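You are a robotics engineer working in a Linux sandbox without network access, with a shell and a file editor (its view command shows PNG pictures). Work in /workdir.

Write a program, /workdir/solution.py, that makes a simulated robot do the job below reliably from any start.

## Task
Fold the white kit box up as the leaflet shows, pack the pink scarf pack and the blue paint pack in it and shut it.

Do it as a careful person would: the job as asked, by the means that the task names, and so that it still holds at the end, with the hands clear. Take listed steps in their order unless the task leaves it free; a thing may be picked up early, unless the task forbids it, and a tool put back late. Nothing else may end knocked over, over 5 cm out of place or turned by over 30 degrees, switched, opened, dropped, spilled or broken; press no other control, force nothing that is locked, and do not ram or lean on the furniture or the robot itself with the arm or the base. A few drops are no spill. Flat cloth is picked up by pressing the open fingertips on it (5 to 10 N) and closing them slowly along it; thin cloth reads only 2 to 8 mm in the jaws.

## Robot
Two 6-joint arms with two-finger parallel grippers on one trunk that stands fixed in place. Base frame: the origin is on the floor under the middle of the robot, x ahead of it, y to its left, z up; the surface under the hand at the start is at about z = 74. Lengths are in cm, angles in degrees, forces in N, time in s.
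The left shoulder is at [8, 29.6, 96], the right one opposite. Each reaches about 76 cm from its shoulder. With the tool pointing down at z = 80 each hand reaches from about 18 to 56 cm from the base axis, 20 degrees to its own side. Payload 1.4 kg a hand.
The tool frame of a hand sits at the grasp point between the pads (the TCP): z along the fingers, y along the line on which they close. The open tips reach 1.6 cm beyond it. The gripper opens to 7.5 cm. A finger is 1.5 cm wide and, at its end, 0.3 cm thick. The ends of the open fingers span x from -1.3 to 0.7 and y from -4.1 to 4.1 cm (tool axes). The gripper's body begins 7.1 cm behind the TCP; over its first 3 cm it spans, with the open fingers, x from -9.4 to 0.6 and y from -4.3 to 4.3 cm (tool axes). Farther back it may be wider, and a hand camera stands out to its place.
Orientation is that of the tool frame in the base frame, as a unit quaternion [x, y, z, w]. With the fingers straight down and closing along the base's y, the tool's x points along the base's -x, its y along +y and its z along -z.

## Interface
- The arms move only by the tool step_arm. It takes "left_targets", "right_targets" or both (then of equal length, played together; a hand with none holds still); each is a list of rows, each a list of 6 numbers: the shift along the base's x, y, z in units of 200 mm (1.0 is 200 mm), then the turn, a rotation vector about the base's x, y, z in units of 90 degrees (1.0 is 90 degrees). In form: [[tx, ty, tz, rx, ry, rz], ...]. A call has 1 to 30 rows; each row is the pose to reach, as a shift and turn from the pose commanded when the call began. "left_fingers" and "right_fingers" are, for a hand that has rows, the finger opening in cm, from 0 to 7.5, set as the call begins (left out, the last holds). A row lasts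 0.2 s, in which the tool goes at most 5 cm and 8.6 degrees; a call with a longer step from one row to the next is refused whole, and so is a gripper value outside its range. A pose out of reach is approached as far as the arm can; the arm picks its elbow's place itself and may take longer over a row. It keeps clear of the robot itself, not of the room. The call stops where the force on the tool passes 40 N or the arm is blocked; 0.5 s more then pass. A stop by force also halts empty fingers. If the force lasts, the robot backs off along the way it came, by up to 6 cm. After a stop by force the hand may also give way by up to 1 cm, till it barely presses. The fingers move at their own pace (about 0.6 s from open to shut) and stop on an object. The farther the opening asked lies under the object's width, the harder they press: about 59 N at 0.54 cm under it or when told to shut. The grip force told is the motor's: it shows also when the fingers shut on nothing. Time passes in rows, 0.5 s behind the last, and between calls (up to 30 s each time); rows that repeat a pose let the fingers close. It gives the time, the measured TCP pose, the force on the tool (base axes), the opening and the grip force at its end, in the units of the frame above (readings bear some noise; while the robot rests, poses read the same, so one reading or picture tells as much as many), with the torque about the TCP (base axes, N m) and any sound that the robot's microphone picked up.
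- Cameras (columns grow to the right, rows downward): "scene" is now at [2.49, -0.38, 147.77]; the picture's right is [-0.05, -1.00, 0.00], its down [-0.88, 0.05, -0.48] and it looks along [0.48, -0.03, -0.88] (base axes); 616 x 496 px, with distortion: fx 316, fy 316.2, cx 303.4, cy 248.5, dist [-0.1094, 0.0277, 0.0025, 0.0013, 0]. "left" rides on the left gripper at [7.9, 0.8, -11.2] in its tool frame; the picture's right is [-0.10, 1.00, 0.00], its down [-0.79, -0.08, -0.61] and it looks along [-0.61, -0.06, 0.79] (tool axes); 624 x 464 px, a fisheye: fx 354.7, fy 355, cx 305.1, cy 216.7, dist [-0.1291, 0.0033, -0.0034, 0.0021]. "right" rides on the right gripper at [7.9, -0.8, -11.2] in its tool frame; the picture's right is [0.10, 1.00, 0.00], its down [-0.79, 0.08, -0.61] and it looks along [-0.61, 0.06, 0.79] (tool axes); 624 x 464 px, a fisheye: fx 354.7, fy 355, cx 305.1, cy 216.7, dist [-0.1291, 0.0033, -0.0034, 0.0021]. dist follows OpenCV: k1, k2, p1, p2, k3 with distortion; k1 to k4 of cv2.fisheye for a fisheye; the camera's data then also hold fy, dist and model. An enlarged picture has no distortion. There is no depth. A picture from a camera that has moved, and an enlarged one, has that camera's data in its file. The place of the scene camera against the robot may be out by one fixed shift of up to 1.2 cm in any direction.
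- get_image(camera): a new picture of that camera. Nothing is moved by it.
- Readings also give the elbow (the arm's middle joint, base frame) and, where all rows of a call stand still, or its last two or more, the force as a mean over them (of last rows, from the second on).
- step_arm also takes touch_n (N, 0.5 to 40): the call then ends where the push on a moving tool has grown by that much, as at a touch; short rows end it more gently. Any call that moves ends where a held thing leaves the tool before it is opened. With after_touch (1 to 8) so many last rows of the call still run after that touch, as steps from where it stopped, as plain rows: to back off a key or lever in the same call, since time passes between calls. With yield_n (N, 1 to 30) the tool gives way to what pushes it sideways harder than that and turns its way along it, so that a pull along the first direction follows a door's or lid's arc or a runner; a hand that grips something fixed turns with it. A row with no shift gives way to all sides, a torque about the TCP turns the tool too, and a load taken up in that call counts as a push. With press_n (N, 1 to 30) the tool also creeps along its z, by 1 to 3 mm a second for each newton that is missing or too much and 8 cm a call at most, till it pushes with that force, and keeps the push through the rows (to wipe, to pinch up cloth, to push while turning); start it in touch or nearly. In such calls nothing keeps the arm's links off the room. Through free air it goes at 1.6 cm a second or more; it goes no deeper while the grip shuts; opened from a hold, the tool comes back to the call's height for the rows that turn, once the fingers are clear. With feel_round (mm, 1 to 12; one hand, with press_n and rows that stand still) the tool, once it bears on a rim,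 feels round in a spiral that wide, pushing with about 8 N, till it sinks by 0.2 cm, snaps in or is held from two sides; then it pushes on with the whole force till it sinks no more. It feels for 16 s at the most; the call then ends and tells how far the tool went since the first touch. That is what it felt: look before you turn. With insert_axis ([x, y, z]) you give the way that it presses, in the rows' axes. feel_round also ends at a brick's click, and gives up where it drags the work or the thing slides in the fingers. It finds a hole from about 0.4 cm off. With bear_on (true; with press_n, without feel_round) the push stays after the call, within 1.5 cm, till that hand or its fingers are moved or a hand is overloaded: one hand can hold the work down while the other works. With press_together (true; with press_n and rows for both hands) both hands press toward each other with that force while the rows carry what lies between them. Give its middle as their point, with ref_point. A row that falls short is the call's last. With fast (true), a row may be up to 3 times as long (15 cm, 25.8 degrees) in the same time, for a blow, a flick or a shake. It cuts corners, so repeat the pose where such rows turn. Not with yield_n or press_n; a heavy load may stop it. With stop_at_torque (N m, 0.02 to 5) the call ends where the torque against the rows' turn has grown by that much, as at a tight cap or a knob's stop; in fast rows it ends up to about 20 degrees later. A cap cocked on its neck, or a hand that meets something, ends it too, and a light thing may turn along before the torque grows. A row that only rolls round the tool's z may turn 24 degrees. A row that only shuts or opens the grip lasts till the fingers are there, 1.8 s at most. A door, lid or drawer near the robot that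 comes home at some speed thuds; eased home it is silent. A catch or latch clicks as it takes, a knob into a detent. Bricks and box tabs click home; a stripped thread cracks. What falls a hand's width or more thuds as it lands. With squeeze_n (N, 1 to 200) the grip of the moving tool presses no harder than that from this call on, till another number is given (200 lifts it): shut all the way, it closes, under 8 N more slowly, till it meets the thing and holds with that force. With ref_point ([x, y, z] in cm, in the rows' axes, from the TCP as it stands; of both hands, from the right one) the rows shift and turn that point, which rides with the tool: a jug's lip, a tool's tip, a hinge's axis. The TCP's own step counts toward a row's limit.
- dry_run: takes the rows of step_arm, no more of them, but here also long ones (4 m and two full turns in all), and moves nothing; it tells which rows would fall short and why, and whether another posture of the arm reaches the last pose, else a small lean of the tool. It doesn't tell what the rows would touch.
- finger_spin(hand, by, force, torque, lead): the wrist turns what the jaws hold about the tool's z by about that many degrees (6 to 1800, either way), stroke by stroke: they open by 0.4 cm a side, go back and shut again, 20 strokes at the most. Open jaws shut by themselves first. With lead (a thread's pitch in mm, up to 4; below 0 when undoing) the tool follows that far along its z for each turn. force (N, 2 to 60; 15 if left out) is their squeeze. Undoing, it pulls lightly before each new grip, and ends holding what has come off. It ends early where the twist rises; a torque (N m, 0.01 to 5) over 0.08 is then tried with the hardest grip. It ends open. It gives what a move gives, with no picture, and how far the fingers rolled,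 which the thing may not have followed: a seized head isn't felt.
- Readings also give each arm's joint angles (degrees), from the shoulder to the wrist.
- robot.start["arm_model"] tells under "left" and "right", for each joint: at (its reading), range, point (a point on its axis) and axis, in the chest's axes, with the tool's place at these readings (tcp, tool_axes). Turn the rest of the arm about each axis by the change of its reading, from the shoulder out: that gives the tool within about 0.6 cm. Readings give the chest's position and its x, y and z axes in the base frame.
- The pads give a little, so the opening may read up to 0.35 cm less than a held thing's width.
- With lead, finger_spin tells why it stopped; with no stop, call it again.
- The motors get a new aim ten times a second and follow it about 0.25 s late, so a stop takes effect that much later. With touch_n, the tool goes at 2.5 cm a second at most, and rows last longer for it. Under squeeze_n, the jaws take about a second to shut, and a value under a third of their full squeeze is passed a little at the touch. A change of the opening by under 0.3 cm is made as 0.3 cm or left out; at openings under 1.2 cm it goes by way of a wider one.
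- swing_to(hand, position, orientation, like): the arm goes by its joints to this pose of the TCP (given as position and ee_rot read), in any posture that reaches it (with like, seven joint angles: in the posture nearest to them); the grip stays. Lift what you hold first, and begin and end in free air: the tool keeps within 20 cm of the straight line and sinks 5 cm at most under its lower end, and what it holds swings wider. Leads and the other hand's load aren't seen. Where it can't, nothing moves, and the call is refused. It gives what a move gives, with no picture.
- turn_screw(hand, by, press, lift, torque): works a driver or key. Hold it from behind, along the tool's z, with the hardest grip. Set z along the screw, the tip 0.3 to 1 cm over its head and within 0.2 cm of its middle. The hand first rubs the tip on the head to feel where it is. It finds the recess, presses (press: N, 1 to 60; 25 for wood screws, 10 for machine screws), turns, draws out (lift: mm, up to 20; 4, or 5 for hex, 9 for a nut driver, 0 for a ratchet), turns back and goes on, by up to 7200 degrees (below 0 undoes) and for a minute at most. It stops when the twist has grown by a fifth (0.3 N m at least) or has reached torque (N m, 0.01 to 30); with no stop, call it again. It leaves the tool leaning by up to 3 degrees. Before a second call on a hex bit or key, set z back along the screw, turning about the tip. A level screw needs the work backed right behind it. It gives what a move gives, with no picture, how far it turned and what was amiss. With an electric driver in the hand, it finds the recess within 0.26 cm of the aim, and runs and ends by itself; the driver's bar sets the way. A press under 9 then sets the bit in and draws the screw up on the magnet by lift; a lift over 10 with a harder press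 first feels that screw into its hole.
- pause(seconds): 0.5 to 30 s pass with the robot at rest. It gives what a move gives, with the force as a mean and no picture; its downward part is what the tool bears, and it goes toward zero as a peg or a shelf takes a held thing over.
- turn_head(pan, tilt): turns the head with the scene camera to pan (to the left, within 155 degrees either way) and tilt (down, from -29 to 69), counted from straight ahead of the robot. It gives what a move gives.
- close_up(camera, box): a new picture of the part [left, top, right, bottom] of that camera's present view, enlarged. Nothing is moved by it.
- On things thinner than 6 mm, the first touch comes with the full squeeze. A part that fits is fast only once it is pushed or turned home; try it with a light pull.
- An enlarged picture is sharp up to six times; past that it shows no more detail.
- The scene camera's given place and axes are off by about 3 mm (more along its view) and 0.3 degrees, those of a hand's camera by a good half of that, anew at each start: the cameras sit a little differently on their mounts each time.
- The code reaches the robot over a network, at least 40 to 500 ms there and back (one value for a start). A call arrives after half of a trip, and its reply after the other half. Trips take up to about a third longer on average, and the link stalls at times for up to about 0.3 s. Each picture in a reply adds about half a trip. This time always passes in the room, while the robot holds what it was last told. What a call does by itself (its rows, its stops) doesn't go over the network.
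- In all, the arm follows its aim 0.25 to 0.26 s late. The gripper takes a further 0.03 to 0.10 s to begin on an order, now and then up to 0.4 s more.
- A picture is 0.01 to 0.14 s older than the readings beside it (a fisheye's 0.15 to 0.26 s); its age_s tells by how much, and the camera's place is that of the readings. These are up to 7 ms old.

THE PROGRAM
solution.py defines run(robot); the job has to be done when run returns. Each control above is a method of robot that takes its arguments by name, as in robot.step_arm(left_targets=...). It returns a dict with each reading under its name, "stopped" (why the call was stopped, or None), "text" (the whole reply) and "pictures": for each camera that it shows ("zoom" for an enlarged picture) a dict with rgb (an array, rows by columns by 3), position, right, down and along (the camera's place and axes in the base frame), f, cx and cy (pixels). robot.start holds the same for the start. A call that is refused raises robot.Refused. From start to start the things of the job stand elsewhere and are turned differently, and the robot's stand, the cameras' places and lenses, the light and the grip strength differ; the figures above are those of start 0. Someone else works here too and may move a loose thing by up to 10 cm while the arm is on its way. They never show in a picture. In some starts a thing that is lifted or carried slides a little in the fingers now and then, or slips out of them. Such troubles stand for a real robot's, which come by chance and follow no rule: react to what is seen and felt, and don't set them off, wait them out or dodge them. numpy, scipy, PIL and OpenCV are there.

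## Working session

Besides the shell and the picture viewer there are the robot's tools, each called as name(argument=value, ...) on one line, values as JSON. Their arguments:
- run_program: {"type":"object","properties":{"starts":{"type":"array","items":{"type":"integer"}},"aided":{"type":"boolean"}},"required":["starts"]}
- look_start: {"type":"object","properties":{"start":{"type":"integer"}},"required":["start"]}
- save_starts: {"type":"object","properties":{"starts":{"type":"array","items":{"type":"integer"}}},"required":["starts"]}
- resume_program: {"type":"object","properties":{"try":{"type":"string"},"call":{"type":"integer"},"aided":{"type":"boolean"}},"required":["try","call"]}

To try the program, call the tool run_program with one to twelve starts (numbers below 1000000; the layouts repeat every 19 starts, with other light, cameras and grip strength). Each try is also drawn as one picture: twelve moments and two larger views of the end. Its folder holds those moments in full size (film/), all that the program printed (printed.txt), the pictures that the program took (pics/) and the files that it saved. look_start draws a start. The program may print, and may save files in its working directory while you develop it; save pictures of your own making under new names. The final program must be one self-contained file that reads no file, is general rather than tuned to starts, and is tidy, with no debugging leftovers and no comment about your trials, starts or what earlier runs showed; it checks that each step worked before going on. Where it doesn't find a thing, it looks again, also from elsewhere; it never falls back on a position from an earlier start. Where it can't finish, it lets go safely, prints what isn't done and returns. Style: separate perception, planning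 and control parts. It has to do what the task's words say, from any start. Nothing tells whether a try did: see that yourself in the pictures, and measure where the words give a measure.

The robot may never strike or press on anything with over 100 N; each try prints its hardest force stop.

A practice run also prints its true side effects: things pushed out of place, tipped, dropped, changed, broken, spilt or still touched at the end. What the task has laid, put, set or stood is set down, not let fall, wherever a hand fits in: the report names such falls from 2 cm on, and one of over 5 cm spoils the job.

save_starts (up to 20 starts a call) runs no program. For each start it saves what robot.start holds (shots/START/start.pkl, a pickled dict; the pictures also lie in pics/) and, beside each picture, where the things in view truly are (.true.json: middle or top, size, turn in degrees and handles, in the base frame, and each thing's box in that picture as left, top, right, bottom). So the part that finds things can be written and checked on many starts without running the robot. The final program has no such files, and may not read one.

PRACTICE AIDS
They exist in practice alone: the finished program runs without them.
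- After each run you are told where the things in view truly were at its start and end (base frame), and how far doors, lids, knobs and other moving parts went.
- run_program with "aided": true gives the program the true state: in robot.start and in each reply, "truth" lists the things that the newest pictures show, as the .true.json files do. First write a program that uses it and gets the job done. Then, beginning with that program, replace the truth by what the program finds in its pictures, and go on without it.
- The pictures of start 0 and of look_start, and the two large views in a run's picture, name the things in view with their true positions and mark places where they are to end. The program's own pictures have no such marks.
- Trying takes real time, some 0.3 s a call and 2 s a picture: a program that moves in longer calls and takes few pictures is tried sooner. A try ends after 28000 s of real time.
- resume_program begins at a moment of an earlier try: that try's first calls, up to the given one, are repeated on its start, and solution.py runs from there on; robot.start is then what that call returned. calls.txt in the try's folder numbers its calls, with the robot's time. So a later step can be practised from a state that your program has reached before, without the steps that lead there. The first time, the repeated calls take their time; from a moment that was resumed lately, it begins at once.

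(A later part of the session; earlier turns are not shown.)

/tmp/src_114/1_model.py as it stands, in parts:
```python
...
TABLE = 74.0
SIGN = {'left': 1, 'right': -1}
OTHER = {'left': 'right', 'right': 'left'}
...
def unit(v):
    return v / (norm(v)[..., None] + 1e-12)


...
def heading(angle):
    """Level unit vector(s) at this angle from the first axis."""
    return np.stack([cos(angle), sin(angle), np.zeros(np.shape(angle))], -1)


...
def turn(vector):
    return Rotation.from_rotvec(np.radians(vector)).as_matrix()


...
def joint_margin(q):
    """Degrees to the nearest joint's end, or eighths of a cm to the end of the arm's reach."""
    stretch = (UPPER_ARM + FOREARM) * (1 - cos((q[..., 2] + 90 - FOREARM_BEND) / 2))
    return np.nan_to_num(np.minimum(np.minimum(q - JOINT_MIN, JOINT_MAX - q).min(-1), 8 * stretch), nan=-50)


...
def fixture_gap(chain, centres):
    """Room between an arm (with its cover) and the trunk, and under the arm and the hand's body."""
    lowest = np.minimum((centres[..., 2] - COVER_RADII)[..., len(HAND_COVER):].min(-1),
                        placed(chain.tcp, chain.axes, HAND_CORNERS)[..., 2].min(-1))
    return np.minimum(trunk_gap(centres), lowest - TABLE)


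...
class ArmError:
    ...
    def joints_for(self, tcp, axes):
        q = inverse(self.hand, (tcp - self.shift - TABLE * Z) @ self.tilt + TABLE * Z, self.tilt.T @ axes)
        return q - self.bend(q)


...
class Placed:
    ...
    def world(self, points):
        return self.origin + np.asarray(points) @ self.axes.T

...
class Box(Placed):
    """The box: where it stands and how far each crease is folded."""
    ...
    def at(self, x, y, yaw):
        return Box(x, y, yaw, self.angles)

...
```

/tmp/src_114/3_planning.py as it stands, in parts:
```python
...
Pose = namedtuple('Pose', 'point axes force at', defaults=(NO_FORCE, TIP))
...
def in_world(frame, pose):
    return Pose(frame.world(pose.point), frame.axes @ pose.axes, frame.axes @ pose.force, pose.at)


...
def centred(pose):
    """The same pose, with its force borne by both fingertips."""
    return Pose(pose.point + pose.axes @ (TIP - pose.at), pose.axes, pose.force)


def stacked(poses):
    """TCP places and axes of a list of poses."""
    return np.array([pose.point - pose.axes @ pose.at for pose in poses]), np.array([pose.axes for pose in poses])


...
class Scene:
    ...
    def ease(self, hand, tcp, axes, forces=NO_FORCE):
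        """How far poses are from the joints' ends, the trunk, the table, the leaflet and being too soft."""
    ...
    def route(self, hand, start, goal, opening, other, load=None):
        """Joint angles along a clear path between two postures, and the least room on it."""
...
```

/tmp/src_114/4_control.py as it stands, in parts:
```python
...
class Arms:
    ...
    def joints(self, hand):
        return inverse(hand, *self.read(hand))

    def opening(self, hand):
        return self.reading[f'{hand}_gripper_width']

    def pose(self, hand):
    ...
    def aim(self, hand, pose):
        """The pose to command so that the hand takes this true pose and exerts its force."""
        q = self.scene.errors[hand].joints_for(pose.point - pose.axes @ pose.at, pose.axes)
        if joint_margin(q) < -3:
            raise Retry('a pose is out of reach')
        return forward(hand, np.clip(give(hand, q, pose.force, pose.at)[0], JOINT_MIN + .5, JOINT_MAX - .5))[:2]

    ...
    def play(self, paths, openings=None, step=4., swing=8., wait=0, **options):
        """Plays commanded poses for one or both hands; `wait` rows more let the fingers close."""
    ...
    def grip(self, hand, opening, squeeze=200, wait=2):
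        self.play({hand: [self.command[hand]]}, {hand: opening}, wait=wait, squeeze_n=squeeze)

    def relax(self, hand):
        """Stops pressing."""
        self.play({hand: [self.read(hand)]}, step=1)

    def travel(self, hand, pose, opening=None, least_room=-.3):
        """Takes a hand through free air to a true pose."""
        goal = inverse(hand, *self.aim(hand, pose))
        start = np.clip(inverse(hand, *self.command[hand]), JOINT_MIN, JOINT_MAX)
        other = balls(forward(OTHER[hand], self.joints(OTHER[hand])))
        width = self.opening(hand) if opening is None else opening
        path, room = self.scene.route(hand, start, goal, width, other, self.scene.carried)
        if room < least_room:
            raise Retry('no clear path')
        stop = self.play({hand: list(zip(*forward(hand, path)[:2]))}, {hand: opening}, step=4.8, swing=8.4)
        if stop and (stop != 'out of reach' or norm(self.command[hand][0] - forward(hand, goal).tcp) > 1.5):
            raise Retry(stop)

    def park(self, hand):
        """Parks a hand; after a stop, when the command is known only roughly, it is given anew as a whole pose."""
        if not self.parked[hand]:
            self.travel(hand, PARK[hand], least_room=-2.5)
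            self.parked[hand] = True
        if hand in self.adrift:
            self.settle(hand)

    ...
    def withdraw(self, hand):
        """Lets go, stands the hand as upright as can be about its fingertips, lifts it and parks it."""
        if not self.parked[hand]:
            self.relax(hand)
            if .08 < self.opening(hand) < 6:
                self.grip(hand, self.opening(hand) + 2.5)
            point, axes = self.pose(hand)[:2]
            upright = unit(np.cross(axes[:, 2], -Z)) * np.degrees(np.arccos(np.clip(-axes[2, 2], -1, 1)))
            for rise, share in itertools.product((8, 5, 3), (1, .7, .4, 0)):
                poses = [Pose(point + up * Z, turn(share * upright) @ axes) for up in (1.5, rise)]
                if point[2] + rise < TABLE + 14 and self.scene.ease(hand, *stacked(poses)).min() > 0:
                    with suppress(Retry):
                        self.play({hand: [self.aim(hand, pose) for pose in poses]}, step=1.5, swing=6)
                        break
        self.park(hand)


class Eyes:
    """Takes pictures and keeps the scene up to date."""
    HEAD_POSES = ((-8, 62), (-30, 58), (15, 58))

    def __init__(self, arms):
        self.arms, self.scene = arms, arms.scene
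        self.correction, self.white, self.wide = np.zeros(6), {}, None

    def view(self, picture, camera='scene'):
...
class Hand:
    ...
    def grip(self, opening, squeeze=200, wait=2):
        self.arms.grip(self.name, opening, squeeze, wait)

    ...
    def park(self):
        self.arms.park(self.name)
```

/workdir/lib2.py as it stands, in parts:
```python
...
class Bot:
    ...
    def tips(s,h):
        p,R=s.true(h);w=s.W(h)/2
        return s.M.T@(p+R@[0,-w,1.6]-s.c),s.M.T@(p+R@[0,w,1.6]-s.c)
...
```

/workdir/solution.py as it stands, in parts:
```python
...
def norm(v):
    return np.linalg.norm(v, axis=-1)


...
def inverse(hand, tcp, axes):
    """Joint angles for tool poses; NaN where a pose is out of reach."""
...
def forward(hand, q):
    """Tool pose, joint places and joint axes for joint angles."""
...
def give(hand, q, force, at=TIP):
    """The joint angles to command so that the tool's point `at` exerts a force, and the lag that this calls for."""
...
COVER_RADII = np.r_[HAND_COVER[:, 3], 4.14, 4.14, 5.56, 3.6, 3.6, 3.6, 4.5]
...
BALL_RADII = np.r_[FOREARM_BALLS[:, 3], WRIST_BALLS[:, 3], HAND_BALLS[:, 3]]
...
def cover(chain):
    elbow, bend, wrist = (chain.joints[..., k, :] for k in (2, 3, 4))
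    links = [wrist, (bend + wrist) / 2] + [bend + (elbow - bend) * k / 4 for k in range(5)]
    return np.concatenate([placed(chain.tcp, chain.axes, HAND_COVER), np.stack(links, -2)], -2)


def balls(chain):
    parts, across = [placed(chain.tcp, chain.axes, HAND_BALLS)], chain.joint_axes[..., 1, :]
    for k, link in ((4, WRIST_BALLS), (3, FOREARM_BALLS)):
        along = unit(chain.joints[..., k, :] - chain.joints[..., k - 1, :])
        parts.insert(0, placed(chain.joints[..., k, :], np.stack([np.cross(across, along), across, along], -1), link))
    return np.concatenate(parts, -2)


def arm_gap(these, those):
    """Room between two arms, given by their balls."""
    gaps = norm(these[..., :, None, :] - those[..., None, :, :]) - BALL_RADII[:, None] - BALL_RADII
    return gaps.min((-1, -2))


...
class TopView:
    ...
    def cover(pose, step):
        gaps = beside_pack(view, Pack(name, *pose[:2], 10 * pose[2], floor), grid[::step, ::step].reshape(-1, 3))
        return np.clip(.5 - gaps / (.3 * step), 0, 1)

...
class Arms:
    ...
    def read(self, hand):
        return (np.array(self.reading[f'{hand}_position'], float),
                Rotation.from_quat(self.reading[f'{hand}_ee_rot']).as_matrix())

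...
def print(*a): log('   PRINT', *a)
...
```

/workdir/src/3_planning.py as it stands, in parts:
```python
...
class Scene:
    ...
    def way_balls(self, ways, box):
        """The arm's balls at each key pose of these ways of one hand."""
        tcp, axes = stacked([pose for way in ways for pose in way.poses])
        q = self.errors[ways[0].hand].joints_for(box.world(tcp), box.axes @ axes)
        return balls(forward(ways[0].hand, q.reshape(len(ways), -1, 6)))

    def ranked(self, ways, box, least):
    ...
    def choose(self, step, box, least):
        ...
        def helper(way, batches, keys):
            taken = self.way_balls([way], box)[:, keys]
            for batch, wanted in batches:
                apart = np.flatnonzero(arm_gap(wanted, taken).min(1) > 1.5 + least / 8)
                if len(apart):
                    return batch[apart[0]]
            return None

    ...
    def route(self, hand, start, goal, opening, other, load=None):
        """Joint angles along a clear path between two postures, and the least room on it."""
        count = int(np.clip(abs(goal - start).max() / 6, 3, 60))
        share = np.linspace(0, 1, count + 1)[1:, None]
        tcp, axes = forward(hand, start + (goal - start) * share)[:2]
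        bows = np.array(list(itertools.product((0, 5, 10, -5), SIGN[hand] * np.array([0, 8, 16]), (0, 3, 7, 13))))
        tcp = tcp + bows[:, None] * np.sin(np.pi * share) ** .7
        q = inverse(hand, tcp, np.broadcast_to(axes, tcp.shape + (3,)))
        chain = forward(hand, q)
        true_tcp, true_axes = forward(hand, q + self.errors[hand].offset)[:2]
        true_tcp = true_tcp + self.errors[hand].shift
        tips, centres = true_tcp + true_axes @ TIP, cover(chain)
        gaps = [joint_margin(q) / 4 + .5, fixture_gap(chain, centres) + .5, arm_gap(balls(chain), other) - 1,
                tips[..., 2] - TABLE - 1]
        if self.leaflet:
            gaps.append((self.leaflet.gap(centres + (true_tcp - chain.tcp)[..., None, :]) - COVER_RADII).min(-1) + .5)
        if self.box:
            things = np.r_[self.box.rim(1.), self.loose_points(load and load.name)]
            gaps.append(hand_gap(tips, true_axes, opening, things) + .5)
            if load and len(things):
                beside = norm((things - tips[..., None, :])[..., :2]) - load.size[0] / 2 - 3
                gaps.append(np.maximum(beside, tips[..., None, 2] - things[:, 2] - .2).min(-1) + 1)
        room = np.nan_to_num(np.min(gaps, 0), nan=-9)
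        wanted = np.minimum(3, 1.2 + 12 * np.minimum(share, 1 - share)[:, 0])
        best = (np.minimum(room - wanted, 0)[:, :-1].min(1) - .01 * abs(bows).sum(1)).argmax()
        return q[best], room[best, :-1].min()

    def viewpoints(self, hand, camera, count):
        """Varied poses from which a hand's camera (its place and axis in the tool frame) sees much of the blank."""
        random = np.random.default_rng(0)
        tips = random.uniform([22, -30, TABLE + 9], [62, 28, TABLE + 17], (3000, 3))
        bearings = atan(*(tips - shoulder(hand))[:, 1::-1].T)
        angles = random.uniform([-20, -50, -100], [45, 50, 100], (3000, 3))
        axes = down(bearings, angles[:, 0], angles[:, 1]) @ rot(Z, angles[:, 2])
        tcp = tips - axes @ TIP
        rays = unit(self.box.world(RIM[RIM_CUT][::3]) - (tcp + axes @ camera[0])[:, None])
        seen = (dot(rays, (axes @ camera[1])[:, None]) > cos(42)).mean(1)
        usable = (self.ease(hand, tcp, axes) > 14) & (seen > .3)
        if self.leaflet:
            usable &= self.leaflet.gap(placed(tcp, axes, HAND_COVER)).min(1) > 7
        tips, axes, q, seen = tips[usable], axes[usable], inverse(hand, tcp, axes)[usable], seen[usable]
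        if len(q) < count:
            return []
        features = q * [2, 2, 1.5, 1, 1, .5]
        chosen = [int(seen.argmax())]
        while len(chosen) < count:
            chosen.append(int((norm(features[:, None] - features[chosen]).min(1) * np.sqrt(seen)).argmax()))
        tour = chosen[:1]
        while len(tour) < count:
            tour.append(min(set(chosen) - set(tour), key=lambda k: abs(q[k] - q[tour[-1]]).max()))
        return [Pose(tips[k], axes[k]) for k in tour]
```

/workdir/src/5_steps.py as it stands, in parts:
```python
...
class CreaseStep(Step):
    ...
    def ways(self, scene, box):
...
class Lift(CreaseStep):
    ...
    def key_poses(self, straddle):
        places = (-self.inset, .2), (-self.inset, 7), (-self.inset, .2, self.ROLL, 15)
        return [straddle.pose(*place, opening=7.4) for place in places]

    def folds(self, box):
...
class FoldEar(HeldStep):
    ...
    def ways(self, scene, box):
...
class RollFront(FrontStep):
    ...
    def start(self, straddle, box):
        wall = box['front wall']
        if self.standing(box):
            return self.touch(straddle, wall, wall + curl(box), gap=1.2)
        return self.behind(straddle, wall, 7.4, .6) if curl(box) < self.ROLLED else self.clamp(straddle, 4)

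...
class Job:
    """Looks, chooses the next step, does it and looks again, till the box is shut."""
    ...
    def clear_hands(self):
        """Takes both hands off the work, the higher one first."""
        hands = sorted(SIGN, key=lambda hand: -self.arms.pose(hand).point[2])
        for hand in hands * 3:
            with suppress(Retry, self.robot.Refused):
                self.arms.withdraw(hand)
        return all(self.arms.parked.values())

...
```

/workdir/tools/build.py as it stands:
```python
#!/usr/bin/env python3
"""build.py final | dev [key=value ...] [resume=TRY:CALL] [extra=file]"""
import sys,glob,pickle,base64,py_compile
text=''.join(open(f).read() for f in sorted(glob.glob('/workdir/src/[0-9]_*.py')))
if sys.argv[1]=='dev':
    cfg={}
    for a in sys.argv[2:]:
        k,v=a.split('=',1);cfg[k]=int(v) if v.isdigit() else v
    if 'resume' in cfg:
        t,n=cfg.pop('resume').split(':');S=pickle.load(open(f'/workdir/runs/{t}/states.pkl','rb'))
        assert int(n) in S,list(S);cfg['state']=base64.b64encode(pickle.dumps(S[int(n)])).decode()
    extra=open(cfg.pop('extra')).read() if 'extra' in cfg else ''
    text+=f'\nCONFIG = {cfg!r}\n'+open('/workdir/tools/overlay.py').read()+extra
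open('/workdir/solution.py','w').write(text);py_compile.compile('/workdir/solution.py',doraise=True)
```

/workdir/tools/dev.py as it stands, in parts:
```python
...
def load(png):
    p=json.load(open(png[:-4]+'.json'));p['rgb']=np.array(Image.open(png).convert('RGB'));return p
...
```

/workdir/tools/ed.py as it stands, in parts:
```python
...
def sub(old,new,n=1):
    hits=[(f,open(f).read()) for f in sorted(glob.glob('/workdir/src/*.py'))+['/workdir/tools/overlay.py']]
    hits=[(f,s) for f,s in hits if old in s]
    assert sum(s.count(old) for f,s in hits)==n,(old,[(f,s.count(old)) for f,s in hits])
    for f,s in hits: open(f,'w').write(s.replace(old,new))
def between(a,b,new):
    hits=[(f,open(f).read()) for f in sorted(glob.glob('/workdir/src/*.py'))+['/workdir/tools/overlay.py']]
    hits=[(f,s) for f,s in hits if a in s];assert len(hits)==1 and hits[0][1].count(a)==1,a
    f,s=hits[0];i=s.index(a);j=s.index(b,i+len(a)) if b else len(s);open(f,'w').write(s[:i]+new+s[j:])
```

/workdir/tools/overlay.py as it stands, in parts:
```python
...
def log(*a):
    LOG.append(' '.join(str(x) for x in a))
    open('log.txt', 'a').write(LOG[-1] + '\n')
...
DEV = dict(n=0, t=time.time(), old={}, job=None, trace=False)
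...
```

```bash
cd /workdir; cat tools/arms1.py | head -50; echo ------; cat tools/arms2.py | head -60; ls runs | wc -l; find runs -name "*.pkl" -not -name "states.pkl" -not -name looks.pkl | head
```

```text
import sys,re; sys.path.insert(0,'/workdir')
from lib2 import *
from scipy.optimize import least_squares
ql,qr,hit=pickle.load(open('/tmp/aa.pkl','rb'))
def links(h,q):
    p,R,P,A=fk(h,q);n=A[:,1];F=[]
    for o,d in ((P[:,3],unit(P[:,3]-P[:,2])),(P[:,4],unit(P[:,4]-P[:,3]))): F.append((o,np.stack([np.cross(n,d),n,d],-1)))
    return F+[(p,R)]
LK=[links('left',ql),links('right',qr)]
init=[(0,0,0,0,4),(0,0,0,-5,3.6),(0,0,0,-10,3.6),(0,0,0,-16,3.6),(0,0,0,-24,4.5),(0,0,3,0,3),(0,0,-3,0,3),(1,0,0,0,3.5),(1,3,0,0,3),(1,-3,0,0,3),(1,0,0,-4,3.5),
 (2,8.7,0,-12,2),(2,5.5,0,-12,2),(2,0,0,-.5,1.),(2,-2,0,-4,2),(2,-4.4,0,-12,3),(2,-8,3,-8,2),(2,-8,-3,-8,2),(2,-.5,3,-8,2),(2,-.5,-3,-8,2),(2,-4.4,3,-9,2),(2,-4.4,-3,-9,2)]
init=np.array(init,float);K=init[:,0].astype(int);x0=init[:,1:].ravel();n=len(K)
O=[np.stack([L[k][0] for k in K],1) for L in LK];M=[np.stack([L[k][1] for k in K],1) for L in LK]
def model(x,T,mir):
    S=x.reshape(-1,4);sg=np.array([1,mir,1.]);C=[O[0]+np.einsum('nkij,kj->nki',M[0],S[:,:3]),O[1]+np.einsum('nkij,kj->nki',M[1],S[:,:3]*sg)]
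    d=C[0][:,:,None]-C[1][:,None];D=np.linalg.norm(d,axis=-1);G=D-S[:,3,None]-S[:,3];m=G.min((1,2));W=np.exp(-(G-m[:,None,None])/T);s=W.sum((1,2));W/=s[:,None,None]
    u=d/D[...,None]*W[...,None]
    J=np.concatenate([np.einsum('nki,nkij->nkj',u.sum(2),M[0])-np.einsum('nki,nkij->nkj',u.sum(1),M[1])*sg,-(W.sum(2)+W.sum(1))[...,None]],-1)
    return m-T*np.log(s),J.reshape(len(m),-1),m
rng=np.random.default_rng(0);best=None
for trial in range(8):
    mir=1 if trial%2 else -1;x=x0+rng.normal(size=len(x0))*(.7 if trial>1 else 0)
    for T in (.8,.3,.1):
        def f(x): g,_,_=model(x,T,mir);return np.r_[np.where(hit,g,np.minimum(g,0)),(x-x0)*.15]
        def j(x): g,J,_=model(x,T,mir);return np.r_[J*(hit|(g<0))[:,None],np.eye(len(x))*.15]
        r=least_squares(f,x,j,loss='soft_l1',f_scale=.4,max_nfev=25);x=r.x
    g=model(x,.1,mir)[2]
    print(trial,mir,round(r.cost,1),np.percentile(g[hit],[1,10,50,90,99,100]),np.percentile(g[~hit],[0,2,10]))
    if best is None or r.cost<best[0]: best=r.cost,x,mir
print(best[2]);print(np.c_[K,best[1].reshape(-1,4)].round(1).tolist())
------
import sys,re; sys.path.insert(0,'/workdir')
from lib2 import *
from scipy.optimize import least_squares
ql,qr,hit=pickle.load(open('/tmp/aa.pkl','rb'));qb,hb=pickle.load(open('/tmp/bd.pkl','rb'))
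def links(h,q):
    p,R,P,A=fk(h,q);n=A[:,1];F=[]
    for o,d in ((P[:,3],unit(P[:,3]-P[:,2])),(P[:,4],unit(P[:,4]-P[:,3]))): F.append((o,np.stack([np.cross(n,d),n,d],-1)))
    return F+[(p,R)]
LK=[links('left',ql),links('right',qr),links('right',qb)]
half=[(2,-9.3,3.5,-7,1.2),(2,0,3.9,-7.5,1),(2,-4.6,3.5,-8.5,1.5),(2,0,3.9,-4,.7),(2,-4,3,-4,.7),(0,0,2,-8,4)]
mid=[(0,0,0,-1,4.6),(0,0,0,-16,3.5),(0,0,0,-23.4,5.2),(0,2,0,1,3.3),(1,-.6,0,-1.3,3.9),(1,0,0,.9,3.3),(1,-7,0,.9,2.9),(1,-7,0,-1.9,2.9),(2,8.6,0,-12,1.6),(2,4,0,-12,1),(2,-4.3,0,-12.6,2.5),(2,-.3,0,0,1)]
init=np.array(half+[(k,x,-y,z,r) for k,x,y,z,r in half]+mid,float);K=init[:,0].astype(int);n=len(K);nh=len(half)
E_=np.zeros((n*4,(nh+len(mid))*4))
for i in range(nh):
    for j in range(4): E_[i*4+j,i*4+j]=1;E_[(i+nh)*4+j,i*4+j]=-1 if j==1 else 1
for i in range(len(mid)):
    for j in (0,2,3): E_[(2*nh+i)*4+j,(nh+i)*4+j]=1
x0=np.r_[np.array(half+mid,float)[:,1:].ravel(),17,82.5,3,6.6,7]
O=[np.stack([L[k][0] for k in K],1) for L in LK];M=[np.stack([L[k][1] for k in K],1) for L in LK]
def model(x,T):
    S=(E_@x[:-5]).reshape(-1,4);C=[O[i]+np.einsum('nkij,kj->nki',M[i],S[:,:3]) for i in range(3)]
    d=C[0][:,:,None]-C[1][:,None];D=np.linalg.norm(d,axis=-1);G=D-S[:,3,None]-S[:,3];m=G.min((1,2));W=np.exp(-(G-m[:,None,None])/T);s=W.sum((1,2));W/=s[:,None,None]
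    u=d/D[...,None]*W[...,None]
    J=np.concatenate([np.einsum('nki,nkij->nkj',u.sum(2),M[0])-np.einsum('nki,nkij->nkj',u.sum(1),M[1]),-(W.sum(2)+W.sum(1))[...,None]],-1).reshape(len(m),-1)@E_
    J=np.c_[J,np.zeros((len(m),5))];bx,bz,bh,sx,sr=x[-5:];c=C[2]
    d1=np.stack([np.maximum(c[...,0]-bx+2,1e-6),0*c[...,0],np.sign(c[...,2]-bz)*np.maximum(abs(c[...,2]-bz)-bh,0)],-1);d2=c-[sx,-30,96]
    D1,D2=np.linalg.norm(d1,axis=-1),np.linalg.norm(d2,axis=-1);G=np.stack([D1-2,D2-sr],-1)-S[:,3,None];m2=G.min((1,2));W=np.exp(-(G-m2[:,None,None])/T);s2=W.sum((1,2));W/=s2[:,None,None]
    u1,u2=d1/D1[...,None]*W[...,:1],d2/D2[...,None]*W[...,1:]
    J2=np.concatenate([np.einsum('nki,nkij->nkj',u1+u2,M[2]),-W.sum(2)[...,None]],-1).reshape(len(m2),-1)@E_
    J2=np.c_[J2,-u1[...,0].sum(1),-u1[...,2].sum(1),-abs(u1[...,2]).sum(1),-u2[...,0].sum(1),-W[...,1].sum(1)]
    return np.r_[m-T*np.log(s),m2-T*np.log(s2)],np.r_[J,J2],np.r_[m,m2]
H=np.r_[hit,hb];rng=np.random.default_rng(0);best=None;N=len(hit)
for trial in range(4):
    x=x0+rng.normal(size=len(x0))*(.6 if trial else 0)
    for T in (.6,.25,.1):
        def f(x): g,_,_=model(x,T);return np.r_[np.where(H,g,np.minimum(g,0)),(x-x0)*.25]
        def j(x): g,J,_=model(x,T);return np.r_[J*(H|(g<0))[:,None],np.eye(len(x))*.25]
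        r=least_squares(f,x,j,loss='soft_l1',f_scale=.4,max_nfev=25);x=r.x
    g=model(x,.1)[2]
    print(trial,round(r.cost,1),np.percentile(g[:N][hit],[1,10,50,90,99,100]),np.percentile(g[N:][hb],[1,10,50,90,99,100]))
    if best is None or r.cost<best[0]: best=r.cost,x
x=best[1];print(np.c_[np.array(half+mid)[:,0],x[:-5].reshape(-1,4)].round(1).tolist(),x[-5:])
178
runs/098_start35/hash.pkl
runs/059_start16/log.pkl
runs/005_start13/log.pkl
runs/081_start16/hash.pkl
runs/010_start13/log.pkl
runs/098_start37/hash.pkl
runs/047_start16/log.pkl
runs/053_start16/log.pkl
runs/009_start13/log.pkl
runs/093_start5/hash.pkl
```

```bash
cd /workdir; cat > /tmp/g.py <<'E'
exec(open('/workdir/tools/dev.py').read())
ql,qr,hit=pickle.load(open('/tmp/aa.pkl','rb'));print(ql.shape,hit.sum())
if ql.shape[1]==7: ql,qr=ql[:,[0,1,3,4,5,6]],qr[:,[0,1,3,4,5,6]]
L,R=forward('left',ql),forward('right',qr)
a,b=cover(L),cover(R);g=(norm(a[:,:,None]-b[:,None])-COVER_RADII[:,None]-COVER_RADII).min((1,2))
G=arm_gap(balls(L),balls(R));P=[0,1,10,50,90,97,99,100]
print(np.percentile(g[hit],P).round(1),np.percentile(G[hit],P).round(1),np.percentile(np.minimum(G,g+2)[hit],P).round(1))
A,B=balls(L),balls(R);GG=norm(A[:,:,None]-B[:,None])-BALL_RADII[:,None]-BALL_RADII
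for i in np.argsort(-G*hit)[:12]: print(G[i].round(1),g[i].round(1),np.unravel_index(GG[i].argmin(),GG[i].shape),ql[i].round(),qr[i].round())
E
python3 /tmp/g.py | sed 's/np.int64//g'; grep -l "aa.pkl" /tmp/*.py tools/*.py; grep -l dry_run runs/*/solution.py | head -20 | tr '\n' ' '
```

```text
(969, 6) 633
[-6.  -5.7 -4.2 -2.   2.2  3.3  3.7  4.5] [-2.8 -2.2 -1.2 -0.3  0.5  1.1  1.3  1.6] [-4.  -3.7 -2.2 -0.7  0.3  0.9  1.2  1.5]
1.6 -2.3 ((8), (14)) [ 53.  32.  94.  44. 118.  39.] [ 24.  10. 126.  17.  67. -64.]
1.5 0.9 ((8), (6)) [ 31.  23. 115.  18.  58. -97.] [ 37.  61.  56.  22.  97. -71.]
1.5 0.0 ((8), (5)) [ 53.  26. 102.  44.  84. -46.] [ 31.  20. 122.  52.  69.  11.]
1.4 2.8 ((5), (8)) [ 49.  41.  82.  49. 117. -35.] [ 35.   2. 111.  74.  87. -99.]
1.4 2.2 ((9), (1)) [ 52.  43.  81.  80. 112.  71.] [ 25.  35. 113.  61.  69. -76.]
1.4 0.4 ((13), (13)) [ 49.  41.  82.  49. 117. -35.] [ 21.  33.  89.  42.  68. -97.]
1.3 3.2 ((8), (5)) [ 48.  31. 104.  39. 128. -12.] [ 31.  35. 108.  66.  65. -84.]
1.2 -2.0 ((8), (5)) [ 24.   8. 131.  11.  99.  97.] [ 46.  72.  30.  43. 100.   2.]
1.2 1.7 ((8), (5)) [ 53.  32.  94.  44. 118.  39.] [ 29.  23. 127.  41.  71.  52.]
1.2 4.2 ((8), (5)) [ 49.  41.  82.  49. 117. -35.] [ 23.  31. 111.  55.  99.  12.]
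1.2 1.5 ((5), (9)) [ 53.  26. 102.  44.  84. -46.] [ 50.  -3. 121.  78.  78.  60.]
1.2 -1.3 ((6), (8)) [ 26.  33.  91.  60.  60. -94.] [ 44.  36.  76.  70. 135.  14.]
/tmp/g.py
tools/arms1.py
tools/arms2.py
runs/026_start16/solution.py runs/038_start16/solution.py runs/052_start16/solution.py runs/117_start305/solution.py 
```

```bash
cd /workdir; cat > /tmp/g.py <<'E'
exec(open('/workdir/tools/dev.py').read())
ql,qr=np.array([61.7,77.2,42.8,30.7,46.9,1.1]),np.array([38.6,55.4,67.3,56,88.9,23])
qc,lag=give('left',ql,-13*Z);print(qc,lag)
t,a=forward('right',qr)[:2]
for d in ([0,0,0],[0,0,1],[0,0,2],[0,0,4.5],[0,-2,0],[2,0,0],[0,2,0]):
    q=inverse('right',t+d,a);print(d,[arm_gap(balls(forward('left',x)),balls(forward('right',q))).round(1) for x in (ql,qc)])
E
python3 /tmp/g.py | sed 's/np.float64//g'; sed -n '/^def run/,$p' runs/117_start305/solution.py | tail -22; cat runs/117_start305/printed.txt | cut -c1-220; sed -n '352,372p' runs/115_start305/calls.txt | tr '\n' '|'
```

```text
[61.7  82.44 45.64 35.37 55.03 -0.88] 9.49755007916739
[0, 0, 0] [(3.4), (0.5)]
[0, 0, 1] [(2.7), (0.2)]
[0, 0, 2] [(2.0), (0.0)]
[0, 0, 4.5] [(0.7), (0.2)]
[0, -2, 0] [(2.5), (-0.8)]
[2, 0, 0] [(1.8), (1.8)]
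[0, 2, 0] [(1.8), (2.1)]
def run(robot):
    job = Job(robot)
    try:
        job.prepare()
        job.finish()
        print('The box is folded, packed and shut.')
    except (Trouble, Retry, robot.Refused) as trouble:
        job.clear_hands()
        print(f'Stopped: {trouble}. Not done: {", ".join(job.undone())}.')

def run(robot):
    np.set_printoptions(precision=1, suppress=True)
    print(robot.start['right_gripper_width'], robot.start['right_ee_rot'], robot.start['left_elbow'])
    for name, row in dict(z=[0,0,.2,0,0,0], x=[.2,0,0,0,0,0], y=[0,.2,0,0,0,0], my=[0,-.2,0,0,0,0], r=[0,0,0,0,0,.15], mr=[0,0,0,0,0,-.15]).items():
        r = robot.dry_run(right_targets=[[k * v / 4 for v in row] for k in (1, 2, 3, 4)])
        print(name, r['text'][:170].replace('\n', ' '))
2.72 [-0.136, 0.991, 0.014, 0.004] [19.1, 5.62, 101.9]
z right hand would fall short: row 1, 2, 3, 4 (row 1: the arm would meet the other arm; short by 1.0 cm and 0.0 degrees; no clear posture reaches the last pose from here; i
x every row is in reach
y every row is in reach
my right hand would fall short: row 1, 2, 3, 4 (row 1: the arm would meet the other arm; short by 1.0 cm and 0.0 degrees; no clear posture reaches the last pose from here; i
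r right hand would fall short: row 1, 2, 3, 4 (row 1: the arm would meet the other arm; short by 0.0 cm and 3.0 degrees; no clear posture reaches the last pose from here; i
mr every row is in reach
352 794.5 s step_arm|353 795.0 s close_up|354 796.0 s get_image|355 802.8 s step_arm|356 805.0 s step_arm|357 805.4 s close_up|358 807.7 s step_arm|359 810.6 s step_arm|360 815.6 s step_arm|361 817.2 s step_arm|362 820.6 s step_arm|363 824.9 s step_arm|364 834.4 s pause|365 835.5 s step_arm|366 837.1 s step_arm|367 838.9 s step_arm|368 840.1 s step_arm|369 841.2 s swing_to|370 842.4 s step_arm|371 843.6 s swing_to|372 846.5 s step_arm|
```

```bash
cd /workdir; grep -n "way_balls\|arm_gap\|balls(" src/*.py | grep -v "^src/1_model"; python3 - <<'E'
exec(open('tools/ed.py').read())
sub('''        """The arm's balls at each key pose of these ways of one hand."""
        tcp, axes = stacked([pose for way in ways for pose in way.poses])
        q = self.errors[ways[0].hand].joints_for(box.world(tcp), box.axes @ axes)
        return balls(forward(ways[0].hand, q.reshape(len(ways), -1, 6)))
''','''        """The arm's balls at each key pose of these ways of one hand: where it is and where it is commanded to be."""
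        hand, poses = ways[0].hand, [in_world(box, pose) for way in ways for pose in way.poses]
        q = self.errors[hand].joints_for(*stacked(poses))
        command = give(hand, q, np.array([pose.force for pose in poses]))[0]
        return balls(forward(hand, np.stack([q, command], 1).reshape(len(ways), -1, 2, 6)))
''')
sub("arm_gap(wanted, taken).min(1) > 1.5 + least / 8","arm_gap(wanted, taken).min((1, 2)) > 1.5 + least / 8")
sub('''        gaps = [joint_margin(q) / 4 + .5, fixture_gap(chain, centres) + .5, arm_gap(balls(chain), other) - 1,
                tips[..., 2] - TABLE - 1]
''','''        gaps = [joint_margin(q) / 4 + .5, fixture_gap(chain, centres) + .5, tips[..., 2] - TABLE - 1,
                *(arm_gap(balls(chain), posture) - 1 for posture in other)]
''')
sub('''    def viewpoints(self, hand, camera, count):''','''    def way_out(self, hand, pose, other):
        """Two poses that stand a hand as upright as can be and lift it, if need be aside from the other arm."""
        point, axes = pose[:2]
        upright = unit(np.cross(axes[:, 2], -Z)) * np.degrees(np.arccos(np.clip(-axes[2, 2], -1, 1)))
        rises = [rise for rise in (8, 5, 3) if point[2] + rise < TABLE + 14] or [0]
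        sidesteps = [np.zeros(3), *4 * heading(np.arange(0, 360, 45))]
        for aside, rise, share in itertools.product(sidesteps, rises, (1, .7, .4, 0)):
            poses = [Pose(point + part * (aside + rise * Z), turn(share * upright) @ axes) for part in (.2, 1)]
            postures = balls(forward(hand, self.errors[hand].joints_for(*stacked([pose] + poses))))
            now, first, last = arm_gap(postures[:, None], other).min(1)
            if self.ease(hand, *stacked(poses)).min() > 0 and first > min(now - .2, 2) and last > min(now + 1, 2):
                return poses
        return []

    def viewpoints(self, hand, camera, count):''')
sub('''    def opening(self, hand):
        return self.reading[f'{hand}_gripper_width']
''','''    def balls(self, hand):
        """An arm's balls, where it is and where it is commanded to be."""
        return np.nan_to_num(balls(forward(hand, np.array([self.joints(hand), inverse(hand, *self.command[hand])]))))

    def opening(self, hand):
        return self.reading[f'{hand}_gripper_width']
''')
sub('''        other = balls(forward(OTHER[hand], self.joints(OTHER[hand])))
        width = self.opening(hand) if opening is None else opening
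        path, room = self.scene.route(hand, start, goal, width, other, self.scene.carried)
''','''        width = self.opening(hand) if opening is None else opening
        path, room = self.scene.route(hand, start, goal, width, self.balls(OTHER[hand]), self.scene.carried)
''')
between('''        """Lets go, stands the hand as upright''','''class Eyes:''','''        """Lets go, lifts the hand off the work and parks it."""
        if not self.parked[hand]:
            self.relax(hand)
            holding = self.opening(hand) > .08
            if holding:
                self.grip(hand, self.opening(hand) + 2.5)
            way_out = self.scene.way_out(hand, self.pose(hand), self.balls(OTHER[hand]))
            for pose, opening in zip(way_out, (None, 7.5 if holding else None)):
                self.play({hand: [self.aim(hand, pose)]}, {hand: opening}, step=1.2, swing=6)
        self.park(hand)


''')
sub('''        """Takes both hands off the work, the higher one first."""
        hands = sorted(SIGN, key=lambda hand: -self.arms.pose(hand).point[2])
        for hand in hands * 3:
''','''        """Takes both hands off the work: the higher one first, and one that holds the blank down last."""
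        def rank(hand):
            height = self.arms.pose(hand).point[2] - TABLE
            return height < 1.5 and self.arms.opening(hand) < .08, -height

        for hand in sorted(SIGN, key=rank) * 4:
''')
E
sed -n '/def withdraw/,/^class Eyes/p' src/4_control.py; cat tools/ed.py; cat > /tmp/x_out.py <<'E'

def run(robot):
    job = Job(robot); s = job.scene; a = job.arms; DEV['trace'] = True
    s.box = Box(45, -10, 40, {'left side': 88, 'right side': 88})
    for t in robot.start['truth']:
        if t['name'] == 'white kit box': s.box = s.box.at(*t['centre'][:2], t['yaw'] - 90)
    a.command['left'] = forward('left', give('left', a.joints('left'), -13 * Z)[0])[:2]
    log(job.clear_hands(), a.parked)
E
python3 tools/build.py dev extra=/tmp/x_out.py
```

```text
src/2_perception.py:78:    return np.r_[np.c_[cover(chain), COVER_RADII + .5], np.c_[balls(chain), BALL_RADII + 1], upper]
src/3_planning.py:124:    def way_balls(self, ways, box):
src/3_planning.py:128:        return balls(forward(ways[0].hand, q.reshape(len(ways), -1, 6)))
src/3_planning.py:151:            taken = self.way_balls([way], box)[:, keys]
src/3_planning.py:153:                apart = np.flatnonzero(arm_gap(wanted, taken).min(1) > 1.5 + least / 8)
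src/3_planning.py:160:            return [(ways[k:k + 60], self.way_balls(ways[k:k + 60], box)) for k in range(0, len(ways), 60)]
src/3_planning.py:243:        gaps = [joint_margin(q) / 4 + .5, fixture_gap(chain, centres) + .5, arm_gap(balls(chain), other) - 1,
src/4_control.py:111:        other = balls(forward(OTHER[hand], self.joints(OTHER[hand])))
    def withdraw(self, hand):
        """Lets go, lifts the hand off the work and parks it."""
        if not self.parked[hand]:
            self.relax(hand)
            holding = self.opening(hand) > .08
            if holding:
                self.grip(hand, self.opening(hand) + 2.5)
            way_out = self.scene.way_out(hand, self.pose(hand), self.balls(OTHER[hand]))
            for pose, opening in zip(way_out, (None, 7.5 if holding else None)):
                self.play({hand: [self.aim(hand, pose)]}, {hand: opening}, step=1.2, swing=6)
        self.park(hand)


class Eyes:
import glob
def sub(old,new,n=1):
    hits=[(f,open(f).read()) for f in sorted(glob.glob('/workdir/src/*.py'))+['/workdir/tools/overlay.py']]
    hits=[(f,s) for f,s in hits if old in s]
    assert sum(s.count(old) for f,s in hits)==n,(old,[(f,s.count(old)) for f,s in hits])
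    for f,s in hits: open(f,'w').write(s.replace(old,new))
def between(a,b,new):
    hits=[(f,open(f).read()) for f in sorted(glob.glob('/workdir/src/*.py'))+['/workdir/tools/overlay.py']]
    hits=[(f,s) for f,s in hits if a in s];assert len(hits)==1 and hits[0][1].count(a)==1,a
    f,s=hits[0];i=s.index(a);j=s.index(b,i+len(a)) if b else len(s);open(f,'w').write(s[:i]+new+s[j:])
```

resume_program(try="117_start305", call=367, aided=true)

```text
start 305: the program ran to its end; ended at 870 s after 15 calls; force stops 0; side effects: none; picture: runs/126_start305/film.png
truly, at the start (base frame, cm): white kit box middle [34.0, -1.7, 74.1], turned 152.0 degrees; pink scarf pack middle [58.5, 13.2, 75.0], turned 55.0 degrees; white kit box inside top [34.0, -1.9, 74.3], turned 152.0 degrees; blue paint pack middle [66.4, -2.8, 74.9], turned -13.0 degrees; white kit box back wall middle [29.0, -11.2, 74.1], turned to -0.0 degrees (shut 90.0, open 0.0); white kit box right front ear middle [29.3, 13.1, 74.1], turned to -0.0 degrees (shut 90.0, open 0.0); white kit box inner wall middle [41.8, 12.8, 74.1], turned to -0.0 degrees (shut 90.0, open 0.0); white kit box left back ear middle [38.9, -16.4, 74.1], turned to 0.0 degrees (shut 90.0, open 0.0); white kit box wall top middle [40.5, 10.3, 74.1], turned to -0.0 degrees (shut 90.0, open 0.0); white kit box front wall middle [39.1, 7.7, 74.1], turned to -0.0 degrees (shut 90.0, open 0.0); white kit box lid middle [24.1, -20.1, 74.1], turned to 0.0 degrees (shut 90.0, open 0.0); white kit box left side middle [43.9, -7.0, 74.1], turned to 0.0 degrees (shut 90.0, open 0.0); white kit box right back ear middle [19.1, -5.8, 74.1], turned to 0.0 degrees (shut 90.0, open 0.0); white kit box left lid wing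 middle [32.9, -25.2, 74.1], turned to 0.0 degrees (shut 90.0, open 0.0); white kit box right side middle [24.2, 3.6, 74.1], turned to 0.0 degrees (shut 90.0, open 0.0); white kit box right lid wing middle [15.0, -15.6, 74.1], turned to 0.0 degrees (shut 90.0, open 0.0)
truly, at the end (base frame, cm): white kit box middle [32.3, -2.6, 74.1], turned 145.0 degrees; pink scarf pack middle [58.5, 13.2, 75.0], turned 55.0 degrees; white kit box inside top [32.2, -2.7, 74.3], turned 145.0 degrees; blue paint pack middle [66.4, -2.8, 74.9], turned -13.0 degrees; white kit box left lid wing middle [28.5, -25.8, 74.2], turned to 0.2 degrees (shut 90.0, open 0.0); white kit box lid flap middle [14.8, -27.8, 74.2], turned to 0.5 degrees (shut 90.0, open 0.0); kit box leaflet middle [51.7, -29.2, 87.3], turned -132.0 degrees; white kit box lid middle [20.3, -19.8, 74.1], turned to -0.0 degrees (shut 90.0, open 0.0); white kit box left back ear middle [33.2, -12.8, 77.4], turned to 88.0 degrees (shut 90.0, open 0.0); white kit box back wall middle [26.1, -11.4, 74.2], turned to 0.0 degrees (shut 90.0, open 0.0); white kit box right lid wing middle [11.8, -14.2, 74.2], turned to 0.2 degrees (shut 90.0, open 0.0); white kit box right front ear middle [32.0, 7.2, 76.8], turned to 88.7 degrees (shut 90.0, open 0.0); white kit box inner wall middle [41.5, 10.8, 75.2], turned to 2.7 degrees (shut 90.0, open 0.0); white kit box left side middle [40.0, -7.9, 76.6], turned to 73.8 degrees (shut 90.0, open 0.0); white kit box right back ear middle [22.9, -5.7, 76.8], turned to 87.9 degrees (shut 90.0, open 0.0); white kit box wall top middle [40.0, 8.6, 74.3], turned to 15.4 degrees (shut 90.0, open 0.0)
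truly, parts that move: white kit box back wall turns from 90 (shut) to 0 (open) degrees: -0 at the start, -0.3 to -0 on the way, 0 at the end; white kit box right front ear turns from 90 (shut) to 0 (open) degrees: -0 at the start, -0 to 88.7 on the way, 88.7 at the end; white kit box inner wall turns from 90 (shut) to 0 (open) degrees: -0 at the start, -0 to 2.7 on the way, 2.7 at the end; white kit box left back ear turns from 90 (shut) to 0 (open) degrees: 0 at the start, 0 to 88.1 on the way, 88 at the end; white kit box wall top turns from 90 (shut) to 0 (open) degrees: -0 at the start, -0 to 15.5 on the way, 15.4 at the end; white kit box front wall turns from 90 (shut) to 0 (open) degrees: -0 at the start, -0 to 1 on the way, 0.7 at the end; white kit box lid turns from 90 (shut) to 0 (open) degrees: 0 at the start, 0 to 0.2 on the way, -0 at the end; white kit box left side turns from 90 (shut) to 0 (open) degrees: 0 at the start, 0 to 86.1 on the way, 73.8 at the end
```

```bash
cd /workdir; cut -c1-140 runs/126_*/log.txt | sed 's/box ([^)]*) -\?[0-9]*//; s/  */ /g'; tail -3 runs/126_*/printed.txt
```

```text
 [1] r (3.6 -6.0 2.5)(5.4 -3.9 2.5) F (-1 0 0) IW=3 LBE=88 LFE=121 LS=86 RFE=89 RS=88 WT=16
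 [2] r (3.1 -7.0 2.6)(6.5 -3.0 2.8) F (-1 0 -0) LFE=105 LS=78
 [3] !! right hand out of reach, approached as far as the arm can: row 1 (row 1: the arm would meet the othe
 [4] r (3.1 -6.9 2.6)(6.5 -2.9 2.7) F (-1 1 -1) 
 [5] l (-26.0 -5.6 0.0)w0.00 F (1 2 0) 
 [6] r (3.2 -6.9 2.6)(6.5 -2.9 2.7) F (-2 0 0) 
 [7] r (2.6 -7.8 2.6)(7.4 -2.1 2.8) F (0 -0 1) LFE=81 LS=74
 [8] r (2.5 -7.1 3.0)(7.4 -1.4 3.1) F (-2 1 -0) 
 [9] r (3.2 -3.9 5.2)(8.1 1.9 5.3) F (1 -0 0) RBE=88
 [11] l (-26.1 -5.7 0.2)w0.00 F (1 1 -1) 
 [12] l (-26.1 -5.6 1.7)w0.00 F (3 8 -1) 
 [13] l (-26.2 -5.7 8.0)w0.00 F (3 8 -1) 
 [15] l (31.3 25.2 23.0)w0.00 F (-1 -0 -2) 
True {'left': True, 'right': True}
```

```bash
cd /workdir; grep -h -B7 "meet the robot" runs/114_*/log.txt | cut -c1-130 | sed 's/box ([^)]*) -\?[0-9]*//; s/  */ /g' | head -30; for s in 304 308; do grep -n "swing_to" -B8 runs/115_start$s/calls.txt | head -10 | tr '\n' '|'; echo; cat runs/115_start$s/printed.txt; done
```

```text
483-483 966.5 s close_up|484-484 967.5 s get_image|485-485 968.3 s close_up|486-486 972.5 s step_arm|487-487 972.7 s close_up|488-488 974.2 s step_arm|489-489 975.7 s step_arm|490-490 977.0 s step_arm|491:491 977.9 s swing_to|--|
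lift the flap: out of reach; looking again
lift the flap: out of reach; looking again
lift the flap: out of reach; looking again
lift the flap: out of reach; looking again
lift the flap: out of reach; looking again
fold the flap up: the right fingers read 0.00 cm; looking again
The box is folded, packed and shut.
119-119 245.3 s step_arm|120-120 247.2 s step_arm|121-121 249.0 s step_arm|122-122 250.7 s step_arm|123-123 252.3 s step_arm|124-124 253.4 s step_arm|125-125 254.7 s step_arm|126-126 256.9 s step_arm|127:127 258.0 s swing_to|128:128 259.1 s swing_to|
lift the wall top: stopped in row 4 (left hand): the arm was blocked (hand on something outside); the commanded pose is now the measured one; looking again
lift the flap: out of reach; looking again
lift the flap: out of reach; looking again
lift the flap: out of reach; looking again
fold the flap up: the right fingers read 0.00 cm; looking again
lift the flap: out of reach; looking again
fold the left wing up: the right fingers read 0.00 cm; looking again
lift the flap: out of reach; looking again
lift the flap: out of reach; looking again
The box is folded, packed and shut.
```

```bash
cd /workdir; python3 - <<'E'
exec(open('tools/ed.py').read())
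sub('''        places = (-self.inset, .2), (-self.inset, 7), (-self.inset, .2, self.ROLL, 15)
        return [straddle.pose(*place, opening=7.4) for place in places]
''','''        places = (-self.inset, 7), (-self.inset, .2, self.ROLL, 15)
        seated = centred(straddle.pose(-self.inset, .2, self.seat, self.PUSH, 7.4))
        return [seated] + [straddle.pose(*place, opening=7.4) for place in places]
''')
E
(OMP_NUM_THREADS=1 python3 tools/sim.py 0 1 2 3 4 5 6 7 8 9 seed=1 > /tmp/s1.txt 2>&1 &  OMP_NUM_THREADS=1 python3 tools/sim.py 10 11 12 13 14 15 16 17 18 seed=1 > /tmp/s2.txt 2>&1; wait); cat /tmp/s1.txt /tmp/s2.txt | cut -c1-230
```

```text
0 11s S(36,0,65) S(32,-2,65) Db(50,18) S(44,12,72) OK
1 7s S(36,-4,56) Hp(53,14) Hb(52,10) S(42,12,69) OK
2 12s Dp(51,22) S(34,-2,62) S(36,0,62) S(32,0,62) Db(49,11) S(42,12,68) OK
3 9s S(30,-14,51) S(30,-14,40) CLFE:e8c10 S(32,-16,46) Hb(54,12) S(44,0,64) OK
4 9s S(36,-4,61) Hb(53,13) S(42,-2,67) OK
5 11s S(34,-8,40) FLFEI:e12c22 Dp(54,25) S(34,4,70) S(36,2,64) Db(51,16) S(48,16,58) S(44,12,70) OK
6 14s S(36,-12,63) Dp(52,14) Db(50,8) S(44,-2,64) OK
7 9s S(32,-10,70) Db(54,15) S(44,-4,64) OK
8 11s S(38,-2,89) S(36,-2,77) OK
9 6s S(34,-12,60) Db(47,12) S(40,0,72) OK
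10 10s S(38,-8,61) Dp(49,11) Db(48,13) S(40,0,67) S(46,4,67) OK
11 9s S(36,-2,70) S(34,-6,64) Hp(54,16) Db(46,8) S(46,6,64) OK
12 6s FLFEI:e21c22 S(38,-14,55) Db(48,10) S(32,-2,96) LRW:e14c24 OK
13 8s S(36,-6,57) Hb(55,21) S(44,2,69) OK
14 9s S(38,-8,56) FLFEI:e20c22 S(34,-8,61) Hp(53,-10) S(44,2,62) OK
15 7s S(36,-12,65) Hb(45,4) S(46,4,59) OK
16 5s FLFEI:e19c22 Hp(52,13) Db(51,21) S(42,10,63) OK
17 9s S(34,-6,67) Hb(50,13) S(44,0,67) OK
18 9s S(30,-10,63) S(36,-14,39) RFW:e18c20 RFWO:e19c20 Hb(52,12) S(42,0,63) OK
```

```bash
cd /workdir; cp -r src /tmp/src_127; python3 tools/build.py dev tail=100
```

```text
(no output)
```

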